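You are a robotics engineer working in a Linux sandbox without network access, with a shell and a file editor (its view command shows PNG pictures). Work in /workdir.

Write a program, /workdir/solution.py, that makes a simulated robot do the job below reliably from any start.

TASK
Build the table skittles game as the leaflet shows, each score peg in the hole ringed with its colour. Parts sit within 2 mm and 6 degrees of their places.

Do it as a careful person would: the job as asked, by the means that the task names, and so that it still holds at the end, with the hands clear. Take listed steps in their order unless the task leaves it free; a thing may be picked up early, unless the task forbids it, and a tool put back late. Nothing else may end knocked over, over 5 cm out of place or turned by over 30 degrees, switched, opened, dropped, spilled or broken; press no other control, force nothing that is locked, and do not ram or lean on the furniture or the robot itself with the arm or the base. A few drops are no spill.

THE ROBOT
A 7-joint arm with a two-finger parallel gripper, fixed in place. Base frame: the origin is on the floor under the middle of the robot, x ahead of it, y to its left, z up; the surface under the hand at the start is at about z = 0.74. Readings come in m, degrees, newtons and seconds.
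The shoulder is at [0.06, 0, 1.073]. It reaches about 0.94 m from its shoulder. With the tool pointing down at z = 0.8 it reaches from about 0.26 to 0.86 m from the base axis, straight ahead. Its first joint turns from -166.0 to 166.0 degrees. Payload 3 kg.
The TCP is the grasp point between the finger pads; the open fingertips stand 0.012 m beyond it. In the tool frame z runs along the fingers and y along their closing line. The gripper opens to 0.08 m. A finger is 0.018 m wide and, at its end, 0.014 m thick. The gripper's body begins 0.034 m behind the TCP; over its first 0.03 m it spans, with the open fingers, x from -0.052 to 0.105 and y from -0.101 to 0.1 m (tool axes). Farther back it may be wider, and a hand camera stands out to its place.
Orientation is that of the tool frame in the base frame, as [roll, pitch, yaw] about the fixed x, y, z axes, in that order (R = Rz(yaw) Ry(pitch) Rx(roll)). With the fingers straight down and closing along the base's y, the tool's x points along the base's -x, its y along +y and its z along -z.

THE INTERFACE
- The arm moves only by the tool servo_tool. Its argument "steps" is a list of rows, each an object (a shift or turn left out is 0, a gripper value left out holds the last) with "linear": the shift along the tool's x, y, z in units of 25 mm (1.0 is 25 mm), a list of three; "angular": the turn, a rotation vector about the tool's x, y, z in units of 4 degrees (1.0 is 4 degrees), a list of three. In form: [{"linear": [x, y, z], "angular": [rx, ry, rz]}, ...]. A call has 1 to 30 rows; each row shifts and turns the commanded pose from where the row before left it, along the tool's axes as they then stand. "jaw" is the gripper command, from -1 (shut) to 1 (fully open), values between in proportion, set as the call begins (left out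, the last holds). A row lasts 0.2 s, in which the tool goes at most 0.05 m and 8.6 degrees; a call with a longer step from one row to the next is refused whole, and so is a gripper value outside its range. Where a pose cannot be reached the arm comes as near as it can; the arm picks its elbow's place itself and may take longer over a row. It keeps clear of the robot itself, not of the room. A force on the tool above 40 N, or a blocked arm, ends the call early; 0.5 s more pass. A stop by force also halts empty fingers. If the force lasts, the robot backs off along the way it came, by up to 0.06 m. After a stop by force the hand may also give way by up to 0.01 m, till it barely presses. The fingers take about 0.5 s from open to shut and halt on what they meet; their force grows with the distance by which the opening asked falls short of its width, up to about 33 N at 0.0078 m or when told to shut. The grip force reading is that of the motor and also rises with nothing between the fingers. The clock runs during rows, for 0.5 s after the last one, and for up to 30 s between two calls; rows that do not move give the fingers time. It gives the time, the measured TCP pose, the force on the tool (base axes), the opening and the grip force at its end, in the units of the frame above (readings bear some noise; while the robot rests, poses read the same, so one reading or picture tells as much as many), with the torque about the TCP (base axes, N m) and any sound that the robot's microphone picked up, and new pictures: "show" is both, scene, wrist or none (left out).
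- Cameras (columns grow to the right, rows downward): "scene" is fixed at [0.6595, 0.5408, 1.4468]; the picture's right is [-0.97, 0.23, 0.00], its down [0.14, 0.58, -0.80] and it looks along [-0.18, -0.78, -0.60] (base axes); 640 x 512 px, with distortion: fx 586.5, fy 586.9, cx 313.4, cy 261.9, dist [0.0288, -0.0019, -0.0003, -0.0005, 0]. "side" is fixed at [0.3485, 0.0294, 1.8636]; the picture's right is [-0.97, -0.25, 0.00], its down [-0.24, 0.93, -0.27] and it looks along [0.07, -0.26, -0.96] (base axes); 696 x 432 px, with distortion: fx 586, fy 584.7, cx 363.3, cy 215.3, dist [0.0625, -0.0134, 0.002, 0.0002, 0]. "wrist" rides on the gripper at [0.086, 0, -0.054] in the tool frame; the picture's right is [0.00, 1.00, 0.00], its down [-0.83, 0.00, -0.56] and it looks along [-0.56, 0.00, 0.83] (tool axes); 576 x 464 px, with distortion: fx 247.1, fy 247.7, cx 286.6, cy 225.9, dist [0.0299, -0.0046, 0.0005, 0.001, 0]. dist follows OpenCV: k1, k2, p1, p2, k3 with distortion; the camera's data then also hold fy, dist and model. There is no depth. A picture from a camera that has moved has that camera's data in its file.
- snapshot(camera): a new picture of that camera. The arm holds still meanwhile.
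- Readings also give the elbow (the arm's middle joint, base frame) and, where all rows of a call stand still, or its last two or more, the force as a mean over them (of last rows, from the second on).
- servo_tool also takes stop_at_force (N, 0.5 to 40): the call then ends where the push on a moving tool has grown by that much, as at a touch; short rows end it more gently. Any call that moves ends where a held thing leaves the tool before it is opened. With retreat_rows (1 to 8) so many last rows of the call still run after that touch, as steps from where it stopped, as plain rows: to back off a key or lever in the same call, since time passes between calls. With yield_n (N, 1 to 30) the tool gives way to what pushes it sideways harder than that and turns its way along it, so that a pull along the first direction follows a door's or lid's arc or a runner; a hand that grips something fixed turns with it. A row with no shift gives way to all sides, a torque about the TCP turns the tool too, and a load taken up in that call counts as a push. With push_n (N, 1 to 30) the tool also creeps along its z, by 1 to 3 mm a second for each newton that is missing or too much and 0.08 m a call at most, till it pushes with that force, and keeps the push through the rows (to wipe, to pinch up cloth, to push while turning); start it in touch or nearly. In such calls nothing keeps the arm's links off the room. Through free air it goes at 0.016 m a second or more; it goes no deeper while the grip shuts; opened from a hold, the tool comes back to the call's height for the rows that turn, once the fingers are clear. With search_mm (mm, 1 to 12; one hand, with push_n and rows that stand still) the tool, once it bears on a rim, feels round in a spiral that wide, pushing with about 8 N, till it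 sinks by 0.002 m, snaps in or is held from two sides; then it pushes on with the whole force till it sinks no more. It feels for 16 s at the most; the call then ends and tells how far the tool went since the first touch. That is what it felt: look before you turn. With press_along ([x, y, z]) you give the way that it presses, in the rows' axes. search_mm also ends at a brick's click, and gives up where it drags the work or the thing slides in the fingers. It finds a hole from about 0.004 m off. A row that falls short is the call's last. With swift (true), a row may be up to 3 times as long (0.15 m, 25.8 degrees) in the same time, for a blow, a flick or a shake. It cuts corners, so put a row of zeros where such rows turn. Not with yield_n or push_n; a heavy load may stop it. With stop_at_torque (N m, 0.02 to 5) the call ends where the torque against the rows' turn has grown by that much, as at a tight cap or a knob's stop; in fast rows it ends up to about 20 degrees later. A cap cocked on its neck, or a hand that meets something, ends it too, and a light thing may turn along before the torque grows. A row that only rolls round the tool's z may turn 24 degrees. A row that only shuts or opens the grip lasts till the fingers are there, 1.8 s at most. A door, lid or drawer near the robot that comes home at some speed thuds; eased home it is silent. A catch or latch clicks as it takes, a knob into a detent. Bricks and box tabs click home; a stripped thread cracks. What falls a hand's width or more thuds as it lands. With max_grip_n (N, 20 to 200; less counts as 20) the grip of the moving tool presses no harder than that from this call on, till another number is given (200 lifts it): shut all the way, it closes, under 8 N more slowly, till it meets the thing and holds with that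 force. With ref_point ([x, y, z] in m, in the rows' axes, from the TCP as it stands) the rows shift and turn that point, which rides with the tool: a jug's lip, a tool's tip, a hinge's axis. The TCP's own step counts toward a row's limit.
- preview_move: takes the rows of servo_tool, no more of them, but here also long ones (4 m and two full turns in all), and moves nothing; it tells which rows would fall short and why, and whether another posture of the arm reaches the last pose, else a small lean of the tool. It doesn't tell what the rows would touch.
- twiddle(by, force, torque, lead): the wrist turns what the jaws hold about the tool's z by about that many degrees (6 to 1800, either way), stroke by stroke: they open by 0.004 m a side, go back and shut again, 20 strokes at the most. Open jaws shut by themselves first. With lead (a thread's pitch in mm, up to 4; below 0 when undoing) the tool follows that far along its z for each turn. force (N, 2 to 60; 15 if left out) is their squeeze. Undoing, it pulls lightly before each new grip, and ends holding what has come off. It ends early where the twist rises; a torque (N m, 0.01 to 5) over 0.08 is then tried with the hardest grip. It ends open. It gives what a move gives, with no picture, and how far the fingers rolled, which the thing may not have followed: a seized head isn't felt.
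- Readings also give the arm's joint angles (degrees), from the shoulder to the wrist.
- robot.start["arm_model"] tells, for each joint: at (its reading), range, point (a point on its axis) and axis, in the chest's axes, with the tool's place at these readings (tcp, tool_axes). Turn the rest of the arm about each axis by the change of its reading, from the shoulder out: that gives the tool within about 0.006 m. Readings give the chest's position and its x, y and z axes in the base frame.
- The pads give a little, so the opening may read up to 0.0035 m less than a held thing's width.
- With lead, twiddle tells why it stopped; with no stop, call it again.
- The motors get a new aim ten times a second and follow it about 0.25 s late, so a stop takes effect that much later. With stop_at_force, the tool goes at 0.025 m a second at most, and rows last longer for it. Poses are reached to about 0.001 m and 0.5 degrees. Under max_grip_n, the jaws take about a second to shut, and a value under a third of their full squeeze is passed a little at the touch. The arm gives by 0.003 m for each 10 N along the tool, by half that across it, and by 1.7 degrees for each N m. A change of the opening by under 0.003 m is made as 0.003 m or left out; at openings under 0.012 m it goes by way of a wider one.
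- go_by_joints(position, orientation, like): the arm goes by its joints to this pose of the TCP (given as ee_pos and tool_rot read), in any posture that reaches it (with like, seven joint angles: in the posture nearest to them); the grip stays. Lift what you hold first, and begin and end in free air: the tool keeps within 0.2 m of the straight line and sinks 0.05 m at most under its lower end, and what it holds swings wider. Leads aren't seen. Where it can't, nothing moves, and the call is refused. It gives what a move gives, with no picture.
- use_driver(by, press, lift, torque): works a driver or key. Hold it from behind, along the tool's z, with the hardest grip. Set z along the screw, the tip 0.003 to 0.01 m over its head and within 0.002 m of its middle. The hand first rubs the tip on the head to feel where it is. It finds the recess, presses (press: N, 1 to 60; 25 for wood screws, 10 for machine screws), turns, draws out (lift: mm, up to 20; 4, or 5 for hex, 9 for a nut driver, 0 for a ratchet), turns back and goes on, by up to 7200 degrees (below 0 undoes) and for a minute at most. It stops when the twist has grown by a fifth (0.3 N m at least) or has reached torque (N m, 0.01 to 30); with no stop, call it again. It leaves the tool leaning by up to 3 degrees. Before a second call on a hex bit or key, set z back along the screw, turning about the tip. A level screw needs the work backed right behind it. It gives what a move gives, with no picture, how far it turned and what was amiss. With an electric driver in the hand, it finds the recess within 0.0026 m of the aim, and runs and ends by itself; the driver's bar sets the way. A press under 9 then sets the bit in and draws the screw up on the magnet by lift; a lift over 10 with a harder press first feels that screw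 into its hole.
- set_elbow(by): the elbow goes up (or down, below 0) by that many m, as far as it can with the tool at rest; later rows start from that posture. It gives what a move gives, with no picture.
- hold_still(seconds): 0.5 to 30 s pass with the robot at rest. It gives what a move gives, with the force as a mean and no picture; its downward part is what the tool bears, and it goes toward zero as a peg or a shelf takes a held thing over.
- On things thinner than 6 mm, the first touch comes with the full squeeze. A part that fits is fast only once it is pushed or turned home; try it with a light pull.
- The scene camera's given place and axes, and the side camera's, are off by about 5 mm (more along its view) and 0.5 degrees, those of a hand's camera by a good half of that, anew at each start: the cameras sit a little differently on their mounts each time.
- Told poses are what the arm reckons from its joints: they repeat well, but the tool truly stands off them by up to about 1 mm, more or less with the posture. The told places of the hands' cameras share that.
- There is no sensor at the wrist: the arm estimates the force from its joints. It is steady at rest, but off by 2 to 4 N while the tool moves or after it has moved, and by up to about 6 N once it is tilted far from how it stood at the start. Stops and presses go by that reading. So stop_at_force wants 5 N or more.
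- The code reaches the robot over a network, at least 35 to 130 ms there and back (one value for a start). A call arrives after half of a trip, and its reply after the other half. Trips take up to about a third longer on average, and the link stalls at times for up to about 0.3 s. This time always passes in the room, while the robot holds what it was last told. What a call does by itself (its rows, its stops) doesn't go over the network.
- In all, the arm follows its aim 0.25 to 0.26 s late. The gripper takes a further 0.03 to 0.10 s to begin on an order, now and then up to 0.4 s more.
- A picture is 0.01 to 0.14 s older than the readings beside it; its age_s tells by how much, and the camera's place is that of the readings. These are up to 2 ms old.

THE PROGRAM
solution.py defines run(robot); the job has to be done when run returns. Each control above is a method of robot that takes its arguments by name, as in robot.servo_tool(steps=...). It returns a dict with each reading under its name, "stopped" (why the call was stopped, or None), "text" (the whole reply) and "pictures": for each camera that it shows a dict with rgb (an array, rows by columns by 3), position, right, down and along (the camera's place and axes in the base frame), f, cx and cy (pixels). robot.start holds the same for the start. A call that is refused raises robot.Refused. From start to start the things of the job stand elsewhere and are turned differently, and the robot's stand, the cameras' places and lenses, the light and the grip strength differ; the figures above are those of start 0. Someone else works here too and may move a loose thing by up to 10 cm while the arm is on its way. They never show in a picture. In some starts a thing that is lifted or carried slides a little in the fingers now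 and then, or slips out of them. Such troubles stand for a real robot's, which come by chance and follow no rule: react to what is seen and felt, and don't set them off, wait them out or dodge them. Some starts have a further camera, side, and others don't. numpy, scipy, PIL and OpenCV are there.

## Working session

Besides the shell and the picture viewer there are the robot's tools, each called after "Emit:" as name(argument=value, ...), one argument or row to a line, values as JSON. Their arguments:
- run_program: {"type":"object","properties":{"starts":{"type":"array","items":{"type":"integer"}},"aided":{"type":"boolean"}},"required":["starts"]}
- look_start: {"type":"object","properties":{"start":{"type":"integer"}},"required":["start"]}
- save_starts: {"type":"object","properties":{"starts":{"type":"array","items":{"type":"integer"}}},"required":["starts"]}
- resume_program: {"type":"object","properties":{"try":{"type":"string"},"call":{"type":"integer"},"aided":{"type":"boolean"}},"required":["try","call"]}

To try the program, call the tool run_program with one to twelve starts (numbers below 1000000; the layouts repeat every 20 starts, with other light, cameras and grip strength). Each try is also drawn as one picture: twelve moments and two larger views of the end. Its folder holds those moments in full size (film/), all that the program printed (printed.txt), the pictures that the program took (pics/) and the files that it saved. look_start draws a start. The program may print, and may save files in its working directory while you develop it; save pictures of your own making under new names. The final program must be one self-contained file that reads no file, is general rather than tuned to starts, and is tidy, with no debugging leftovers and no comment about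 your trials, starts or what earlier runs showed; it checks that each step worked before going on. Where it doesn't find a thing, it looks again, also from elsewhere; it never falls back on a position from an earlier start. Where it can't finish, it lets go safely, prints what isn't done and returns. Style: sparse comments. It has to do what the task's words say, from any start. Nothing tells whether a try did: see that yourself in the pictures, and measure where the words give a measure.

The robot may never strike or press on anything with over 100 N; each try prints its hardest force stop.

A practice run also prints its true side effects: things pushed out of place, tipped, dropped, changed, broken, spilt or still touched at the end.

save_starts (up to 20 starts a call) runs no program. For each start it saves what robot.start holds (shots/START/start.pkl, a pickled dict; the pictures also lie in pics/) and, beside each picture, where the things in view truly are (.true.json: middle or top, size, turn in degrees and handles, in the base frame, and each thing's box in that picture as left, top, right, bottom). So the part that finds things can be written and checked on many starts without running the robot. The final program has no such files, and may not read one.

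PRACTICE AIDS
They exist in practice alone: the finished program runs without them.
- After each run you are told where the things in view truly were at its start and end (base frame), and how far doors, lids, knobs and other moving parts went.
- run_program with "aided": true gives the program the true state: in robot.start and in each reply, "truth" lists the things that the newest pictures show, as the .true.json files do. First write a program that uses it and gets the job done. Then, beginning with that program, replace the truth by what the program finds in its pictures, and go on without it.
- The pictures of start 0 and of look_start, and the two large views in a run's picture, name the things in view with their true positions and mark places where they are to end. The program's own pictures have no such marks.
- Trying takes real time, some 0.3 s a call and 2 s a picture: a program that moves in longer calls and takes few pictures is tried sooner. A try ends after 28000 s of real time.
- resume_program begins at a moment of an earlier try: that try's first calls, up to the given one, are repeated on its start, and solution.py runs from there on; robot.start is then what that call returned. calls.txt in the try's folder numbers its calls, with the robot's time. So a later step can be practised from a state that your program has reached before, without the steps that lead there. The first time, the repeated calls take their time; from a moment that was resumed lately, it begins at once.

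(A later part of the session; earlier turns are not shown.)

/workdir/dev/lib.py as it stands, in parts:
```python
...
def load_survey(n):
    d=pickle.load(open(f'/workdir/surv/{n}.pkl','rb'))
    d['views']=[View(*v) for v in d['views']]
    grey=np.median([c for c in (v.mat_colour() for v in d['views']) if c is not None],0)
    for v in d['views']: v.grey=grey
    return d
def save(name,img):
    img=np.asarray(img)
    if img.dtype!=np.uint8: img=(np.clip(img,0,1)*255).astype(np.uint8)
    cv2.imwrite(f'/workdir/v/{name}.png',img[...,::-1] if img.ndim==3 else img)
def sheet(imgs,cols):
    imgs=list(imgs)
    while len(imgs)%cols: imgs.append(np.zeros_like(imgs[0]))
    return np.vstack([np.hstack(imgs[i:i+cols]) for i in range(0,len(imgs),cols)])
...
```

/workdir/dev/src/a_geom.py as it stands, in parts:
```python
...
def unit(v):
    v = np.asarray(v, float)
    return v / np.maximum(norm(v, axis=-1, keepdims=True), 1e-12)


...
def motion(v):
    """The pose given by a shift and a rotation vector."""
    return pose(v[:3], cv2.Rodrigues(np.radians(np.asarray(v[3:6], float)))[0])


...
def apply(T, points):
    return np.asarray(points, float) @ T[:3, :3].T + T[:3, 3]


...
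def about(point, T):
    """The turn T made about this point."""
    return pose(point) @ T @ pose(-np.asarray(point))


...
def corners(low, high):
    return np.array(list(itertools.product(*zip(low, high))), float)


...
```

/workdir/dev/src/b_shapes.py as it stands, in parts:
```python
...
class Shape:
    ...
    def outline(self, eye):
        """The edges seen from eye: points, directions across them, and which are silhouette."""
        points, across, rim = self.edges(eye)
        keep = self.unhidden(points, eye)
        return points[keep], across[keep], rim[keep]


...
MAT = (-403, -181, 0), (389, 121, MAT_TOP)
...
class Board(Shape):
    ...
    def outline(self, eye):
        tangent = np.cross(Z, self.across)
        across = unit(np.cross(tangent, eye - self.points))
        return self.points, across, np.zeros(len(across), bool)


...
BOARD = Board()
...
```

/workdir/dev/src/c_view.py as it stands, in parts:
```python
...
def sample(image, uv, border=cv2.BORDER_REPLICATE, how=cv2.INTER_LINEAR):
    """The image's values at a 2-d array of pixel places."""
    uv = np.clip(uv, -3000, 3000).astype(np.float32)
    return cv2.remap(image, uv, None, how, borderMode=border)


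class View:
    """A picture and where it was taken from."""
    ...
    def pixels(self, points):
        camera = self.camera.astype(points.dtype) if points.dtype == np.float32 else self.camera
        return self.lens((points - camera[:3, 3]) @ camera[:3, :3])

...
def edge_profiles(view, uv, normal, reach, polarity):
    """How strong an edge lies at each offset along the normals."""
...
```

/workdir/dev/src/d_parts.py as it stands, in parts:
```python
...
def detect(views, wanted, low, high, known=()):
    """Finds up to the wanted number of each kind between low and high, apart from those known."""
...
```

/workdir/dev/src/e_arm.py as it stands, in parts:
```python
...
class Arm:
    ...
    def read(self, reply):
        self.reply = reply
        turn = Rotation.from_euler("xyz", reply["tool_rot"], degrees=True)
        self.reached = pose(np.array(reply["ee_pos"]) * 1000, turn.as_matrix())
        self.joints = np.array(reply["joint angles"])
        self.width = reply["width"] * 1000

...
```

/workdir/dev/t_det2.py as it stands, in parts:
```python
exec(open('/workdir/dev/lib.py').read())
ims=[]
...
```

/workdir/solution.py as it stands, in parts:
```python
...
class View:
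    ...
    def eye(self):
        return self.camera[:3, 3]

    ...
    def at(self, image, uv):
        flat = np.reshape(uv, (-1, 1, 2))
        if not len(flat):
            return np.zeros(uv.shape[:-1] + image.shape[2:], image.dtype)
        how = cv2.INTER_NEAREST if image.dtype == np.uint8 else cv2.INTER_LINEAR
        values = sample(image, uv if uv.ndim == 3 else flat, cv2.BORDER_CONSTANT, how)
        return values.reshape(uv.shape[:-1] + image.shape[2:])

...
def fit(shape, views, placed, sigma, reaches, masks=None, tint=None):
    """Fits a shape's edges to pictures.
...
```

View /workdir/v/s.png

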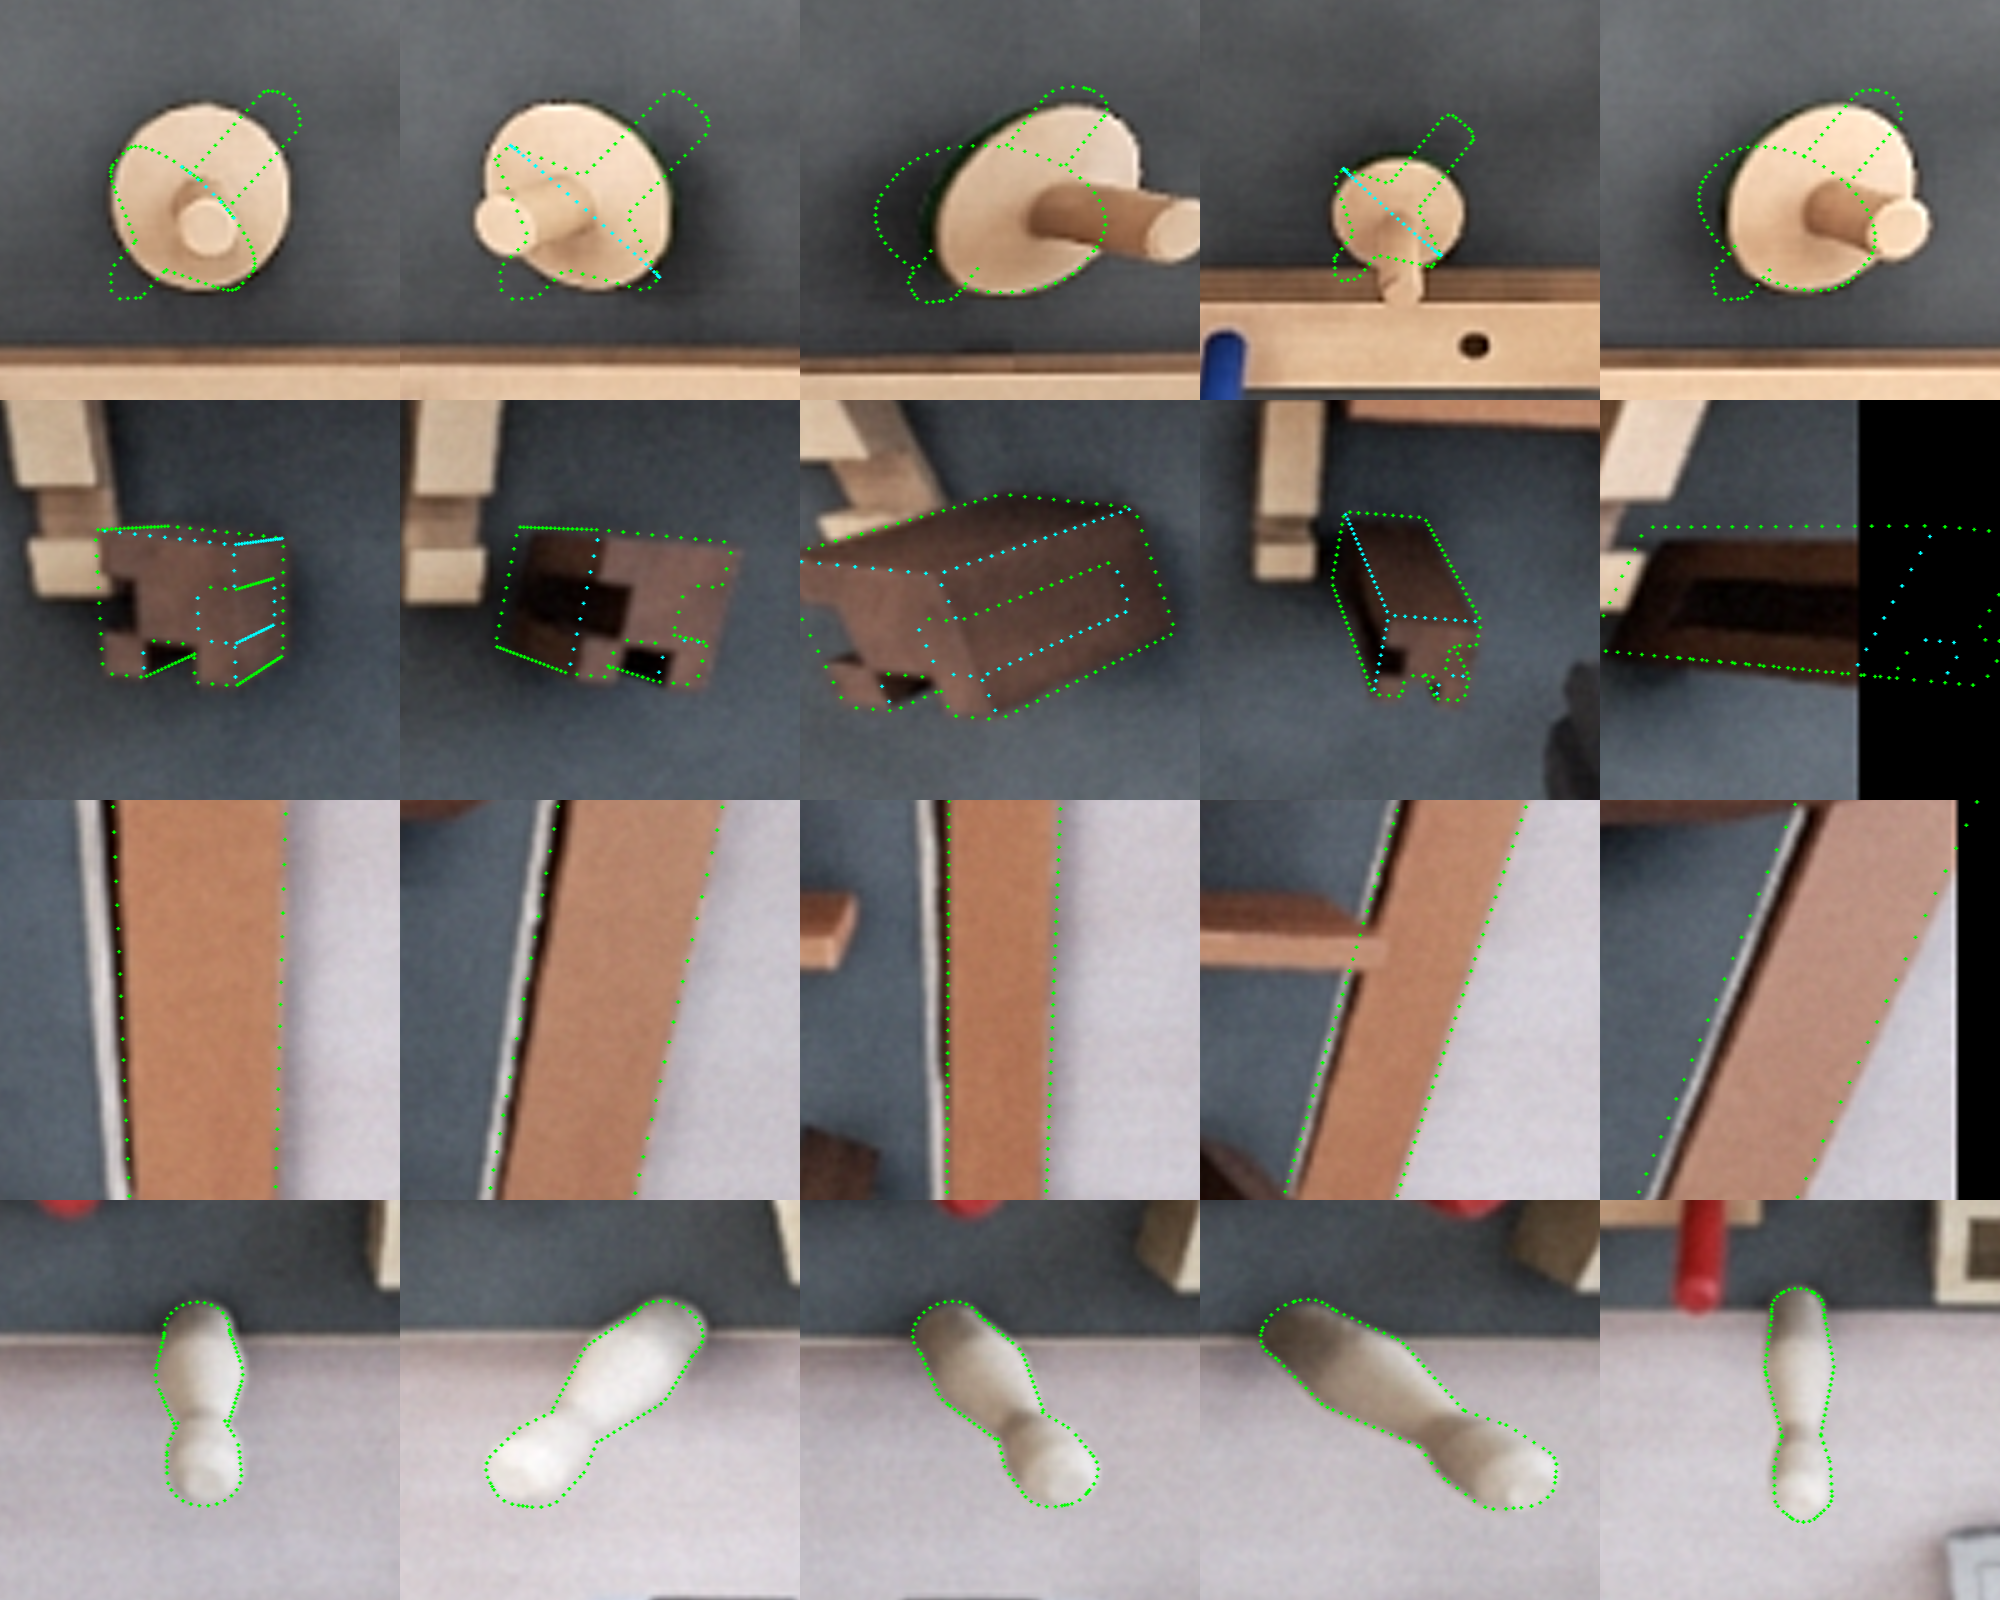

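```bash
cd /workdir && cat > dev/t_lens.py <<'EOF'
exec(open('/workdir/dev/lib.py').read())
from scipy.optimize import least_squares
def meas(v,S,T,tint,reach=4):
    p,a,r=S.outline(apply(inv(T),v.eye));uv=v.pixels(apply(T,p));ok=v.at(v.free,uv)>0
    if ok.sum()<10: return None
    p,a,uv=p[ok],a[ok],uv[ok];e=apply(inv(T),v.eye);t=unit(np.cross(p-e,a));n=unit((v.pixels(apply(T,p+.05*t))-uv)[:,::-1]*[1,-1])
    n*=np.sign((n*(v.pixels(apply(T,p+.05*a))-uv)).sum(1))[:,None]
    off,st,line=edge_profiles(v,uv,n,reach,tint);st=st[:,8:-8]*np.exp(-(off[8:-8]/reach)**2);k=st.argmax(1);good=(st.max(1)>.03)&(k>0)&(k<st.shape[1]-1)
    return p[good],(uv+n*off[8:-8][k][:,None])[good],n[good]
for n in map(int,sys.argv[1:]):
    d=load_survey(n);vs=d['views'];p0=dict(vs[0].picture);print(n,{k:p0[k] for k in ('f','fy','cx','cy','dist','model')},[round(v.picture['age_s'],2) for v in vs][:5])
    detect.log=[]
    parts=[p for p in detect(vs,{'king':1,'skittle':8},(-120,-225),(500,170)) if p.quality>.4]
    objs=[(BOARD,np.eye(4),None)]+[(p.shape,p.pose,p.tint) for p in parts]
    for mode in ('mount','lens'):
        x=np.zeros(12+6*len(objs));sig=np.r_[3,3,6,.4,.4,.4,np.array([5,5,5,5,.03,.01])*(1 if mode=='lens' else 1e-4),[3,3,3,.3,.3,1]*len(objs)]
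        cams=[v.camera.copy() for v in vs]
        def setup(x):
            for v,c in zip(vs,cams):
                v.camera=c@motion(x[:6]);v.picture=dict(v.picture,f=p0['f']+x[6],fy=p0['fy']+x[6]+x[7]*.1,cx=p0['cx']+x[8],cy=p0['cy']+x[9],dist=np.array(p0['dist'])+[x[10],x[11],0,0,0])
            return [about(apply(T,S.middle),motion(x[12+6*i:18+6*i]))@T for i,(S,T,_) in enumerate(objs)]
        for it in range(2):
            Ts=setup(x);M=[(v,i,m) for v in vs for i,(S,_,t) in enumerate(objs) if norm(v.eye-apply(Ts[i],S.middle))<420 for m in [meas(v,S,Ts[i],t,4-2*it)] if m]
            def res(x):
                Ts=setup(x);return np.concatenate([((v.pixels(apply(Ts[i],p))-uv)*nn).sum(1) for v,i,(p,uv,nn) in M]+[x/sig])
            x=least_squares(res,x,loss='soft_l1',f_scale=.5,x_scale=sig,max_nfev=8).x
        r=res(x);print('  ',mode,x[:10],x[10:12].round(4).tolist(),x[12:18],'med',np.median(abs(r)).round(3))
        Ts=setup(x);print('     per view',np.array([np.median(np.concatenate([abs(((v.pixels(apply(Ts[i],p))-uv)*nn).sum(1)) for v,i,(p,uv,nn) in M if v is w]+[[0]])) for w in vs]))
        setup(x*0)
EOF
python3 dev/t_lens.py 0 9 5 11
```

```text
0 {'f': 247.1, 'fy': 247.7, 'cx': 286.6, 'cy': 225.9, 'dist': array([ 0.03, -0.  ,  0.  ,  0.  ,  0.  ]), 'model': 'radial'} [0.03, 0.04, 0.02, 0.03, 0.03]
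   mount [-0.2   0.62 -1.09  0.05  0.04 -0.11  0.   -0.   -0.   -0.  ] [-0.0, -0.0] [ 0.22 -0.21  1.43 -0.01 -0.05  0.14] med 0.175
     per view [0.   0.   0.04 0.04 0.21 0.24 0.04 0.05 0.23 0.17 0.23 0.21 0.21 0.03 0.03 0.  ]
   lens [-0.65 -0.13  0.3   0.11  0.03 -0.11 -0.06 -1.16 -0.42 -0.54] [-0.0011, 0.0006] [ 0.27 -0.22  0.17 -0.01 -0.04  0.15] med 0.063
     per view [0.   0.   0.05 0.05 0.04 0.23 0.03 0.05 0.22 0.19 0.22 0.05 0.22 0.02 0.03 0.  ]
9 {'f': 247.1, 'fy': 247.7, 'cx': 286.6, 'cy': 225.9, 'dist': array([ 0.03, -0.  ,  0.  ,  0.  ,  0.  ]), 'model': 'radial'} [0.11, 0.1, 0.1, 0.11, 0.11]
   mount [-1.03 -0.39 -0.07 -0.04  0.16 -0.26  0.   -0.   -0.   -0.  ] [0.0, 0.0] [ 0.4  -0.23  0.2   0.05  0.07  0.34] med 0.203
     per view [0.   0.   0.23 0.24 0.2  0.2  0.21 0.2  0.14 0.21 0.23 0.17 0.24 0.21 0.21 0.  ]
   lens [-1.51  0.29  0.23  0.    0.15 -0.25  0.03 -5.08 -0.55  0.56] [-0.0007, 0.0008] [ 0.37 -0.31 -0.14  0.06  0.08  0.35] med 0.192
     per view [0.   0.   0.21 0.21 0.19 0.18 0.18 0.2  0.16 0.21 0.22 0.17 0.22 0.21 0.2  0.  ]
5 {'f': 247.1, 'fy': 247.7, 'cx': 286.6, 'cy': 225.9, 'dist': array([ 0.03, -0.  ,  0.  ,  0.  ,  0.  ]), 'model': 'radial'} [0.02, 0.03, 0.04, 0.04, 0.02]
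   mount [-0.56  1.76 -3.56 -0.04  0.11 -0.4   0.   -0.    0.   -0.  ] [-0.0, -0.0] [ 0.2   0.17  4.   -0.02 -0.05  0.45] med 0.167
     per view [0.   0.   0.18 0.16 0.14 0.17 0.15 0.18 0.15 0.21 0.18 0.15 0.22 0.18 0.14 0.  ]
   lens [-0.21 -0.38 -2.03 -0.2   0.11 -0.41  1.77 -1.31  0.38  0.  ] [-0.0001, -0.0001] [ 0.22  0.14  0.39  0.02 -0.07  0.44] med 0.168
     per view [0.   0.   0.18 0.16 0.13 0.18 0.15 0.2  0.16 0.19 0.16 0.15 0.21 0.18 0.15 0.  ]
11 {'f': 247.1, 'fy': 247.7, 'cx': 286.6, 'cy': 225.9, 'dist': array([ 0.03, -0.  ,  0.  ,  0.  ,  0.  ]), 'model': 'radial'} [0.03, 0.03, 0.03, 0.02, 0.04]
   mount [ 0.71  0.31  0.43  0.03 -0.17  0.24  0.    0.   -0.    0.  ] [-0.0, -0.0] [-0.14  0.01 -0.2  -0.01  0.02 -0.24] med 0.217
     per view [0.   0.   0.27 0.2  0.21 0.25 0.21 0.17 0.16 0.24 0.24 0.21 0.24 0.25 0.17 0.  ]
   lens [-0.24 -0.07 -1.14 -0.1  -0.19  0.26  1.19  1.67 -1.11  0.39] [-0.0001, 0.0002] [-0.21 -0.25 -0.08  0.    0.06 -0.21] med 0.215
     per view [0.   0.   0.27 0.21 0.23 0.24 0.21 0.16 0.14 0.24 0.23 0.2  0.23 0.27 0.21 0.  ]
```

```bash
cd /workdir && cat >> dev/lib.py <<'EOF'
def recal(d):
    vs=d['views']
    x,met,count=fit(BOARD,vs,lambda x,v:inv(v.camera@motion(x[6:]))@motion(x[:6]),[1,1,.5,.05,.05,1,1,1,1,.3,.3,.5],(3,2,1.5,1.5))
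    B,M=motion(x[:6]),motion(x[6:]);d['frame']=d['frame']@B;d['mount']=d['mount']@M
    d['views']=[View(v.picture,inv(B)@v.camera@M,inv(B)@v.tool,v.width,v.grey) for v in vs]
    return d
EOF
cat > dev/t_fix.py <<'EOF'
exec(open('/workdir/dev/lib.py').read())
d=recal(load_survey(15));vs=d['views']
def draw(v,boxes,zoom=2):
    im=cv2.resize((v.rgb*255).astype(np.uint8),None,fx=zoom,fy=zoom,interpolation=cv2.INTER_CUBIC)
    for lo,hi in boxes:
        c=corners(lo,hi)
        for a,b in itertools.combinations(c,2):
            if (a!=b).sum()==1:
                uv=(v.pixels(np.linspace(a,b,30))+.5)*zoom-.5
                for u in uv:
                    if abs(u).max()<4000: cv2.circle(im,(int(u[0]*8),int(u[1]*8)),6,(255,0,255),-1,cv2.LINE_AA,3)
    return im[:800]
B=[((174,44,9),(346,76,23)),((-328,-164,9),(-312,-10,21)),((-228,-164,9),(-212,-10,21)),((458,125,0),(620,400,18)),((-620,125,0),(-455,400,18)),MAT,((490,-130,0),(600,125,25))]
save('s',sheet([draw(vs[i],B) for i in (9,10,1,14)],2))
EOF
python3 dev/t_fix.py
```

```text
(no output)
```

View /workdir/v/s.png

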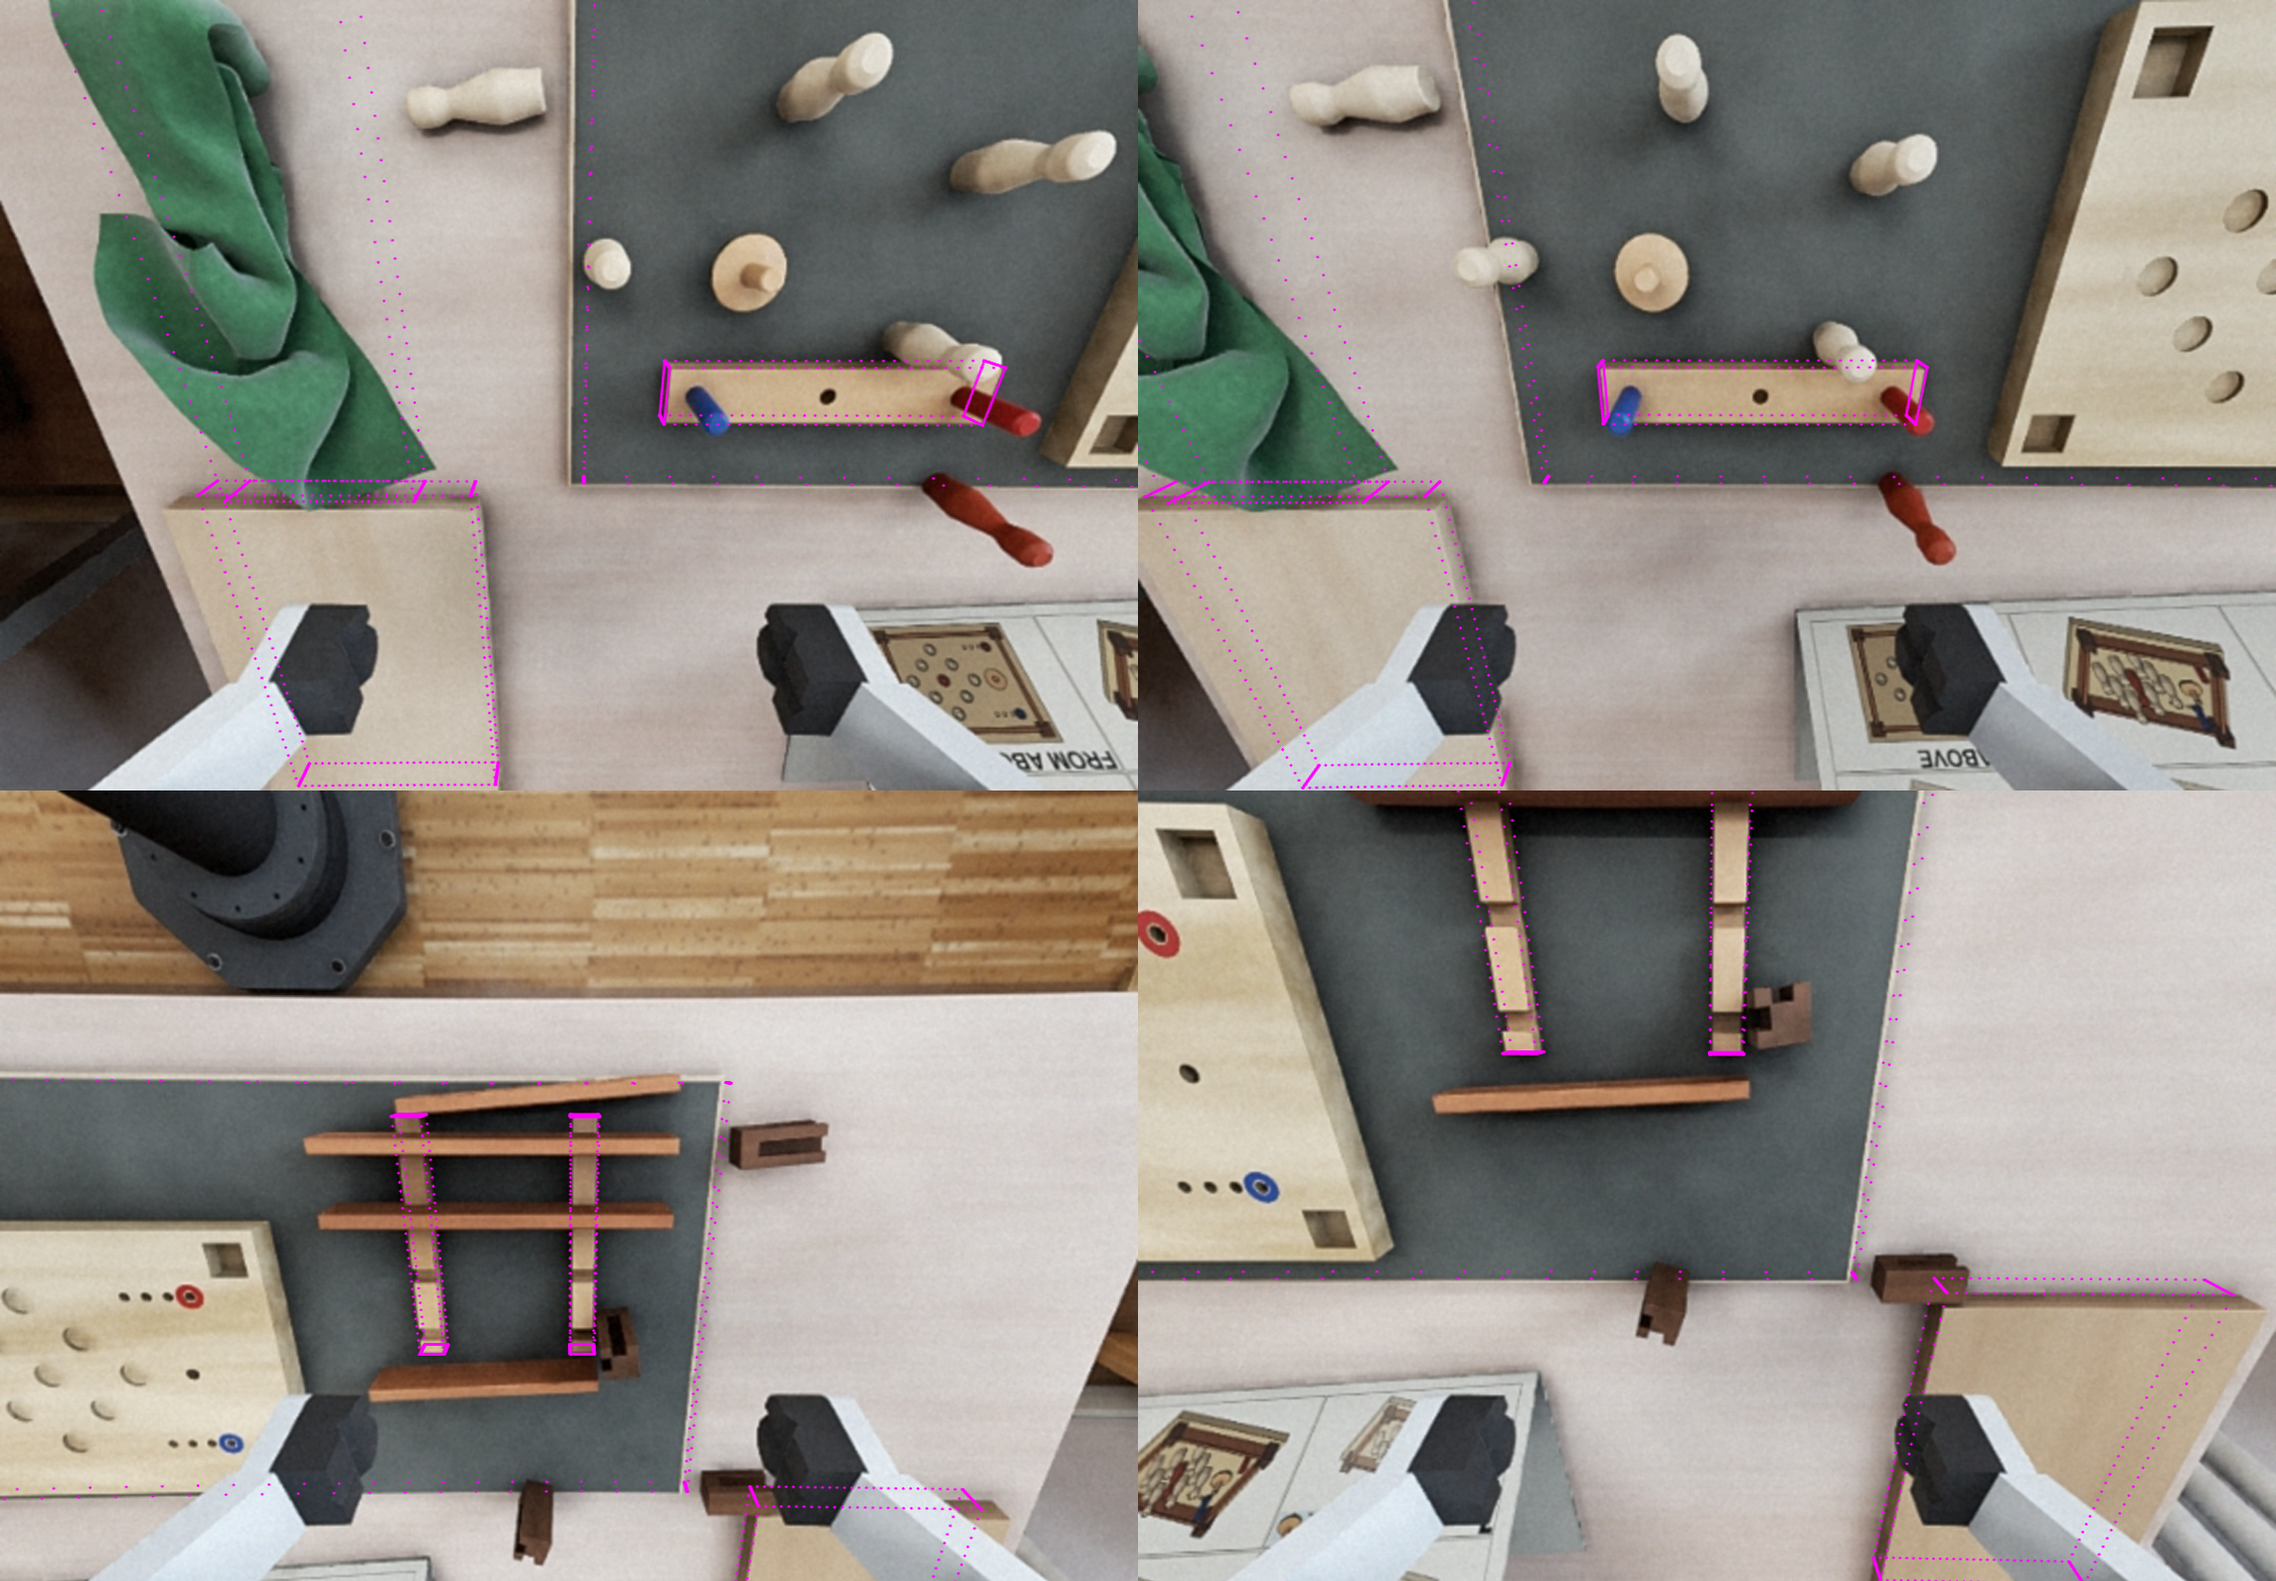

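```bash
cd /workdir && cat > dev/t_fix2.py <<'EOF'
exec(open('/workdir/dev/lib.py').read())
def scan(vs,a,b,along,zs):
    # find the (offset,z) where edges agree across views
    a,b=np.array(a,float),np.array(b,float);t=np.arange(0,norm(b-a),.25);res=[]
    for z in zs:
        P=a+t[:,None,None]*unit(b-a)+np.linspace(-1,1,9)[None,:,None]*np.array(along);P[...,2]=z
        tot=[]
        for v in vs:
            uv=v.pixels(P)
            if (v.at(v.free,uv)>0).all() and norm(v.eye-P[0,0])<480:
                g=ndimage.gaussian_filter1d(np.median(sample(v.rgb,uv),1),2,axis=0,order=1);tot.append(np.sqrt(norm(g,axis=1)))
        if tot: s=np.mean(tot,0);res.append((s.max().round(3),z,(a+t[s.argmax()]*unit(b-a))[:2].round(1).tolist(),len(tot)))
    return max(res) if res else None
for n in (15,0,7,16):
    vs=recal(load_survey(n))['views'];print(n)
    print('mat',scan(vs,(385,-100,0),(410,-100,0),(0,30,0),[9]),scan(vs,(-385,-100,0),(-410,-100,0),(0,30,0),[9]),scan(vs,(0,-170,0),(0,-195,0),(50,0,0),[9]),scan(vs,(0,108,0),(0,135,0),(50,0,0),[9]))
    print('holder',scan(vs,(260,70,0),(260,85,0),(30,0,0),range(16,28)),scan(vs,(340,60,0),(355,60,0),(0,10,0),range(16,28)))
    print('rack',scan(vs,(-220,-87,0),(-205,-87,0),(0,8,0),range(14,28)),scan(vs,(-320,-87,0),(-335,-87,0),(0,8,0),range(14,28)))
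    print('side',scan(vs,(440,190,0),(475,190,0),(0,20,0),range(0,28)),scan(vs,(-440,190,0),(-475,190,0),(0,20,0),range(0,28)),scan(vs,(-520,115,0),(-520,155,0),(30,0,0),range(0,28)))
    print('front',scan(vs,(0,-200,0),(0,-280,0),(50,0,0),[0]))
EOF
python3 dev/t_fix2.py
```

```text
15
mat (np.float32(0.279), 9, [397.0, -100.0], 4) (np.float32(0.265), 9, [-397.0, -100.0], 3) (np.float32(0.281), 9, [0.0, -181.8], 3) (np.float32(0.243), 9, [0.0, 121.8], 4)
holder (np.float32(0.283), 23, [260.0, 75.0], 7) (np.float32(0.263), 23, [345.2, 60.0], 6)
rack (np.float32(0.302), 20, [-213.0, -87.0], 7) (np.float32(0.291), 20, [-327.0, -87.0], 6)
side (np.float32(0.157), 8, [453.8, 190.0], 5) (np.float32(0.222), 18, [-455.0, 190.0], 4) (np.float32(0.204), 0, [-520.0, 135.2], 3)
front (np.float32(0.319), 0, [0.0, -225.0], 3)
0
mat (np.float32(0.314), 9, [397.0, -100.0], 4) (np.float32(0.304), 9, [-396.8, -100.0], 3) (np.float32(0.324), 9, [0.0, -182.0], 3) (np.float32(0.27), 9, [0.0, 122.0], 4)
holder (np.float32(0.324), 22, [260.0, 75.5], 7) (np.float32(0.299), 23, [345.0, 60.0], 6)
rack (np.float32(0.322), 20, [-213.0, -87.0], 7) (np.float32(0.323), 20, [-327.0, -87.0], 6)
side (np.float32(0.177), 7, [454.0, 190.0], 5) (np.float32(0.247), 17, [-455.2, 190.0], 4) (np.float32(0.215), 20, [-520.0, 132.8], 3)
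front (np.float32(0.361), 0, [0.0, -225.0], 3)
7
mat (np.float32(0.237), 9, [396.5, -100.0], 4) (np.float32(0.237), 9, [-396.5, -100.0], 3) (np.float32(0.263), 9, [0.0, -181.8], 3) (np.float32(0.227), 9, [0.0, 121.8], 4)
holder (np.float32(0.26), 22, [260.0, 75.5], 7) (np.float32(0.24), 22, [345.5, 60.0], 6)
rack (np.float32(0.27), 20, [-213.0, -87.0], 7) (np.float32(0.271), 20, [-327.2, -87.0], 6)
side (np.float32(0.142), 17, [454.8, 190.0], 5) (np.float32(0.204), 18, [-455.0, 190.0], 4) (np.float32(0.155), 15, [-520.0, 137.5], 3)
front (np.float32(0.254), 0, [0.0, -224.8], 3)
16
mat (np.float32(0.273), 9, [397.2, -100.0], 4) (np.float32(0.285), 9, [-396.8, -100.0], 3) (np.float32(0.319), 9, [0.0, -181.8], 3) (np.float32(0.249), 9, [0.0, 122.0], 4)
holder (np.float32(0.302), 23, [260.0, 74.8], 6) (np.float32(0.264), 23, [345.0, 60.0], 6)
rack (np.float32(0.292), 20, [-213.2, -87.0], 7) (np.float32(0.265), 20, [-327.0, -87.0], 7)
side (np.float32(0.154), 18, [456.0, 190.0], 4) (np.float32(0.2), 18, [-454.0, 190.0], 4) (np.float32(0.211), 18, [-520.0, 122.8], 3)
front (np.float32(0.309), 0, [0.0, -225.5], 3)
```

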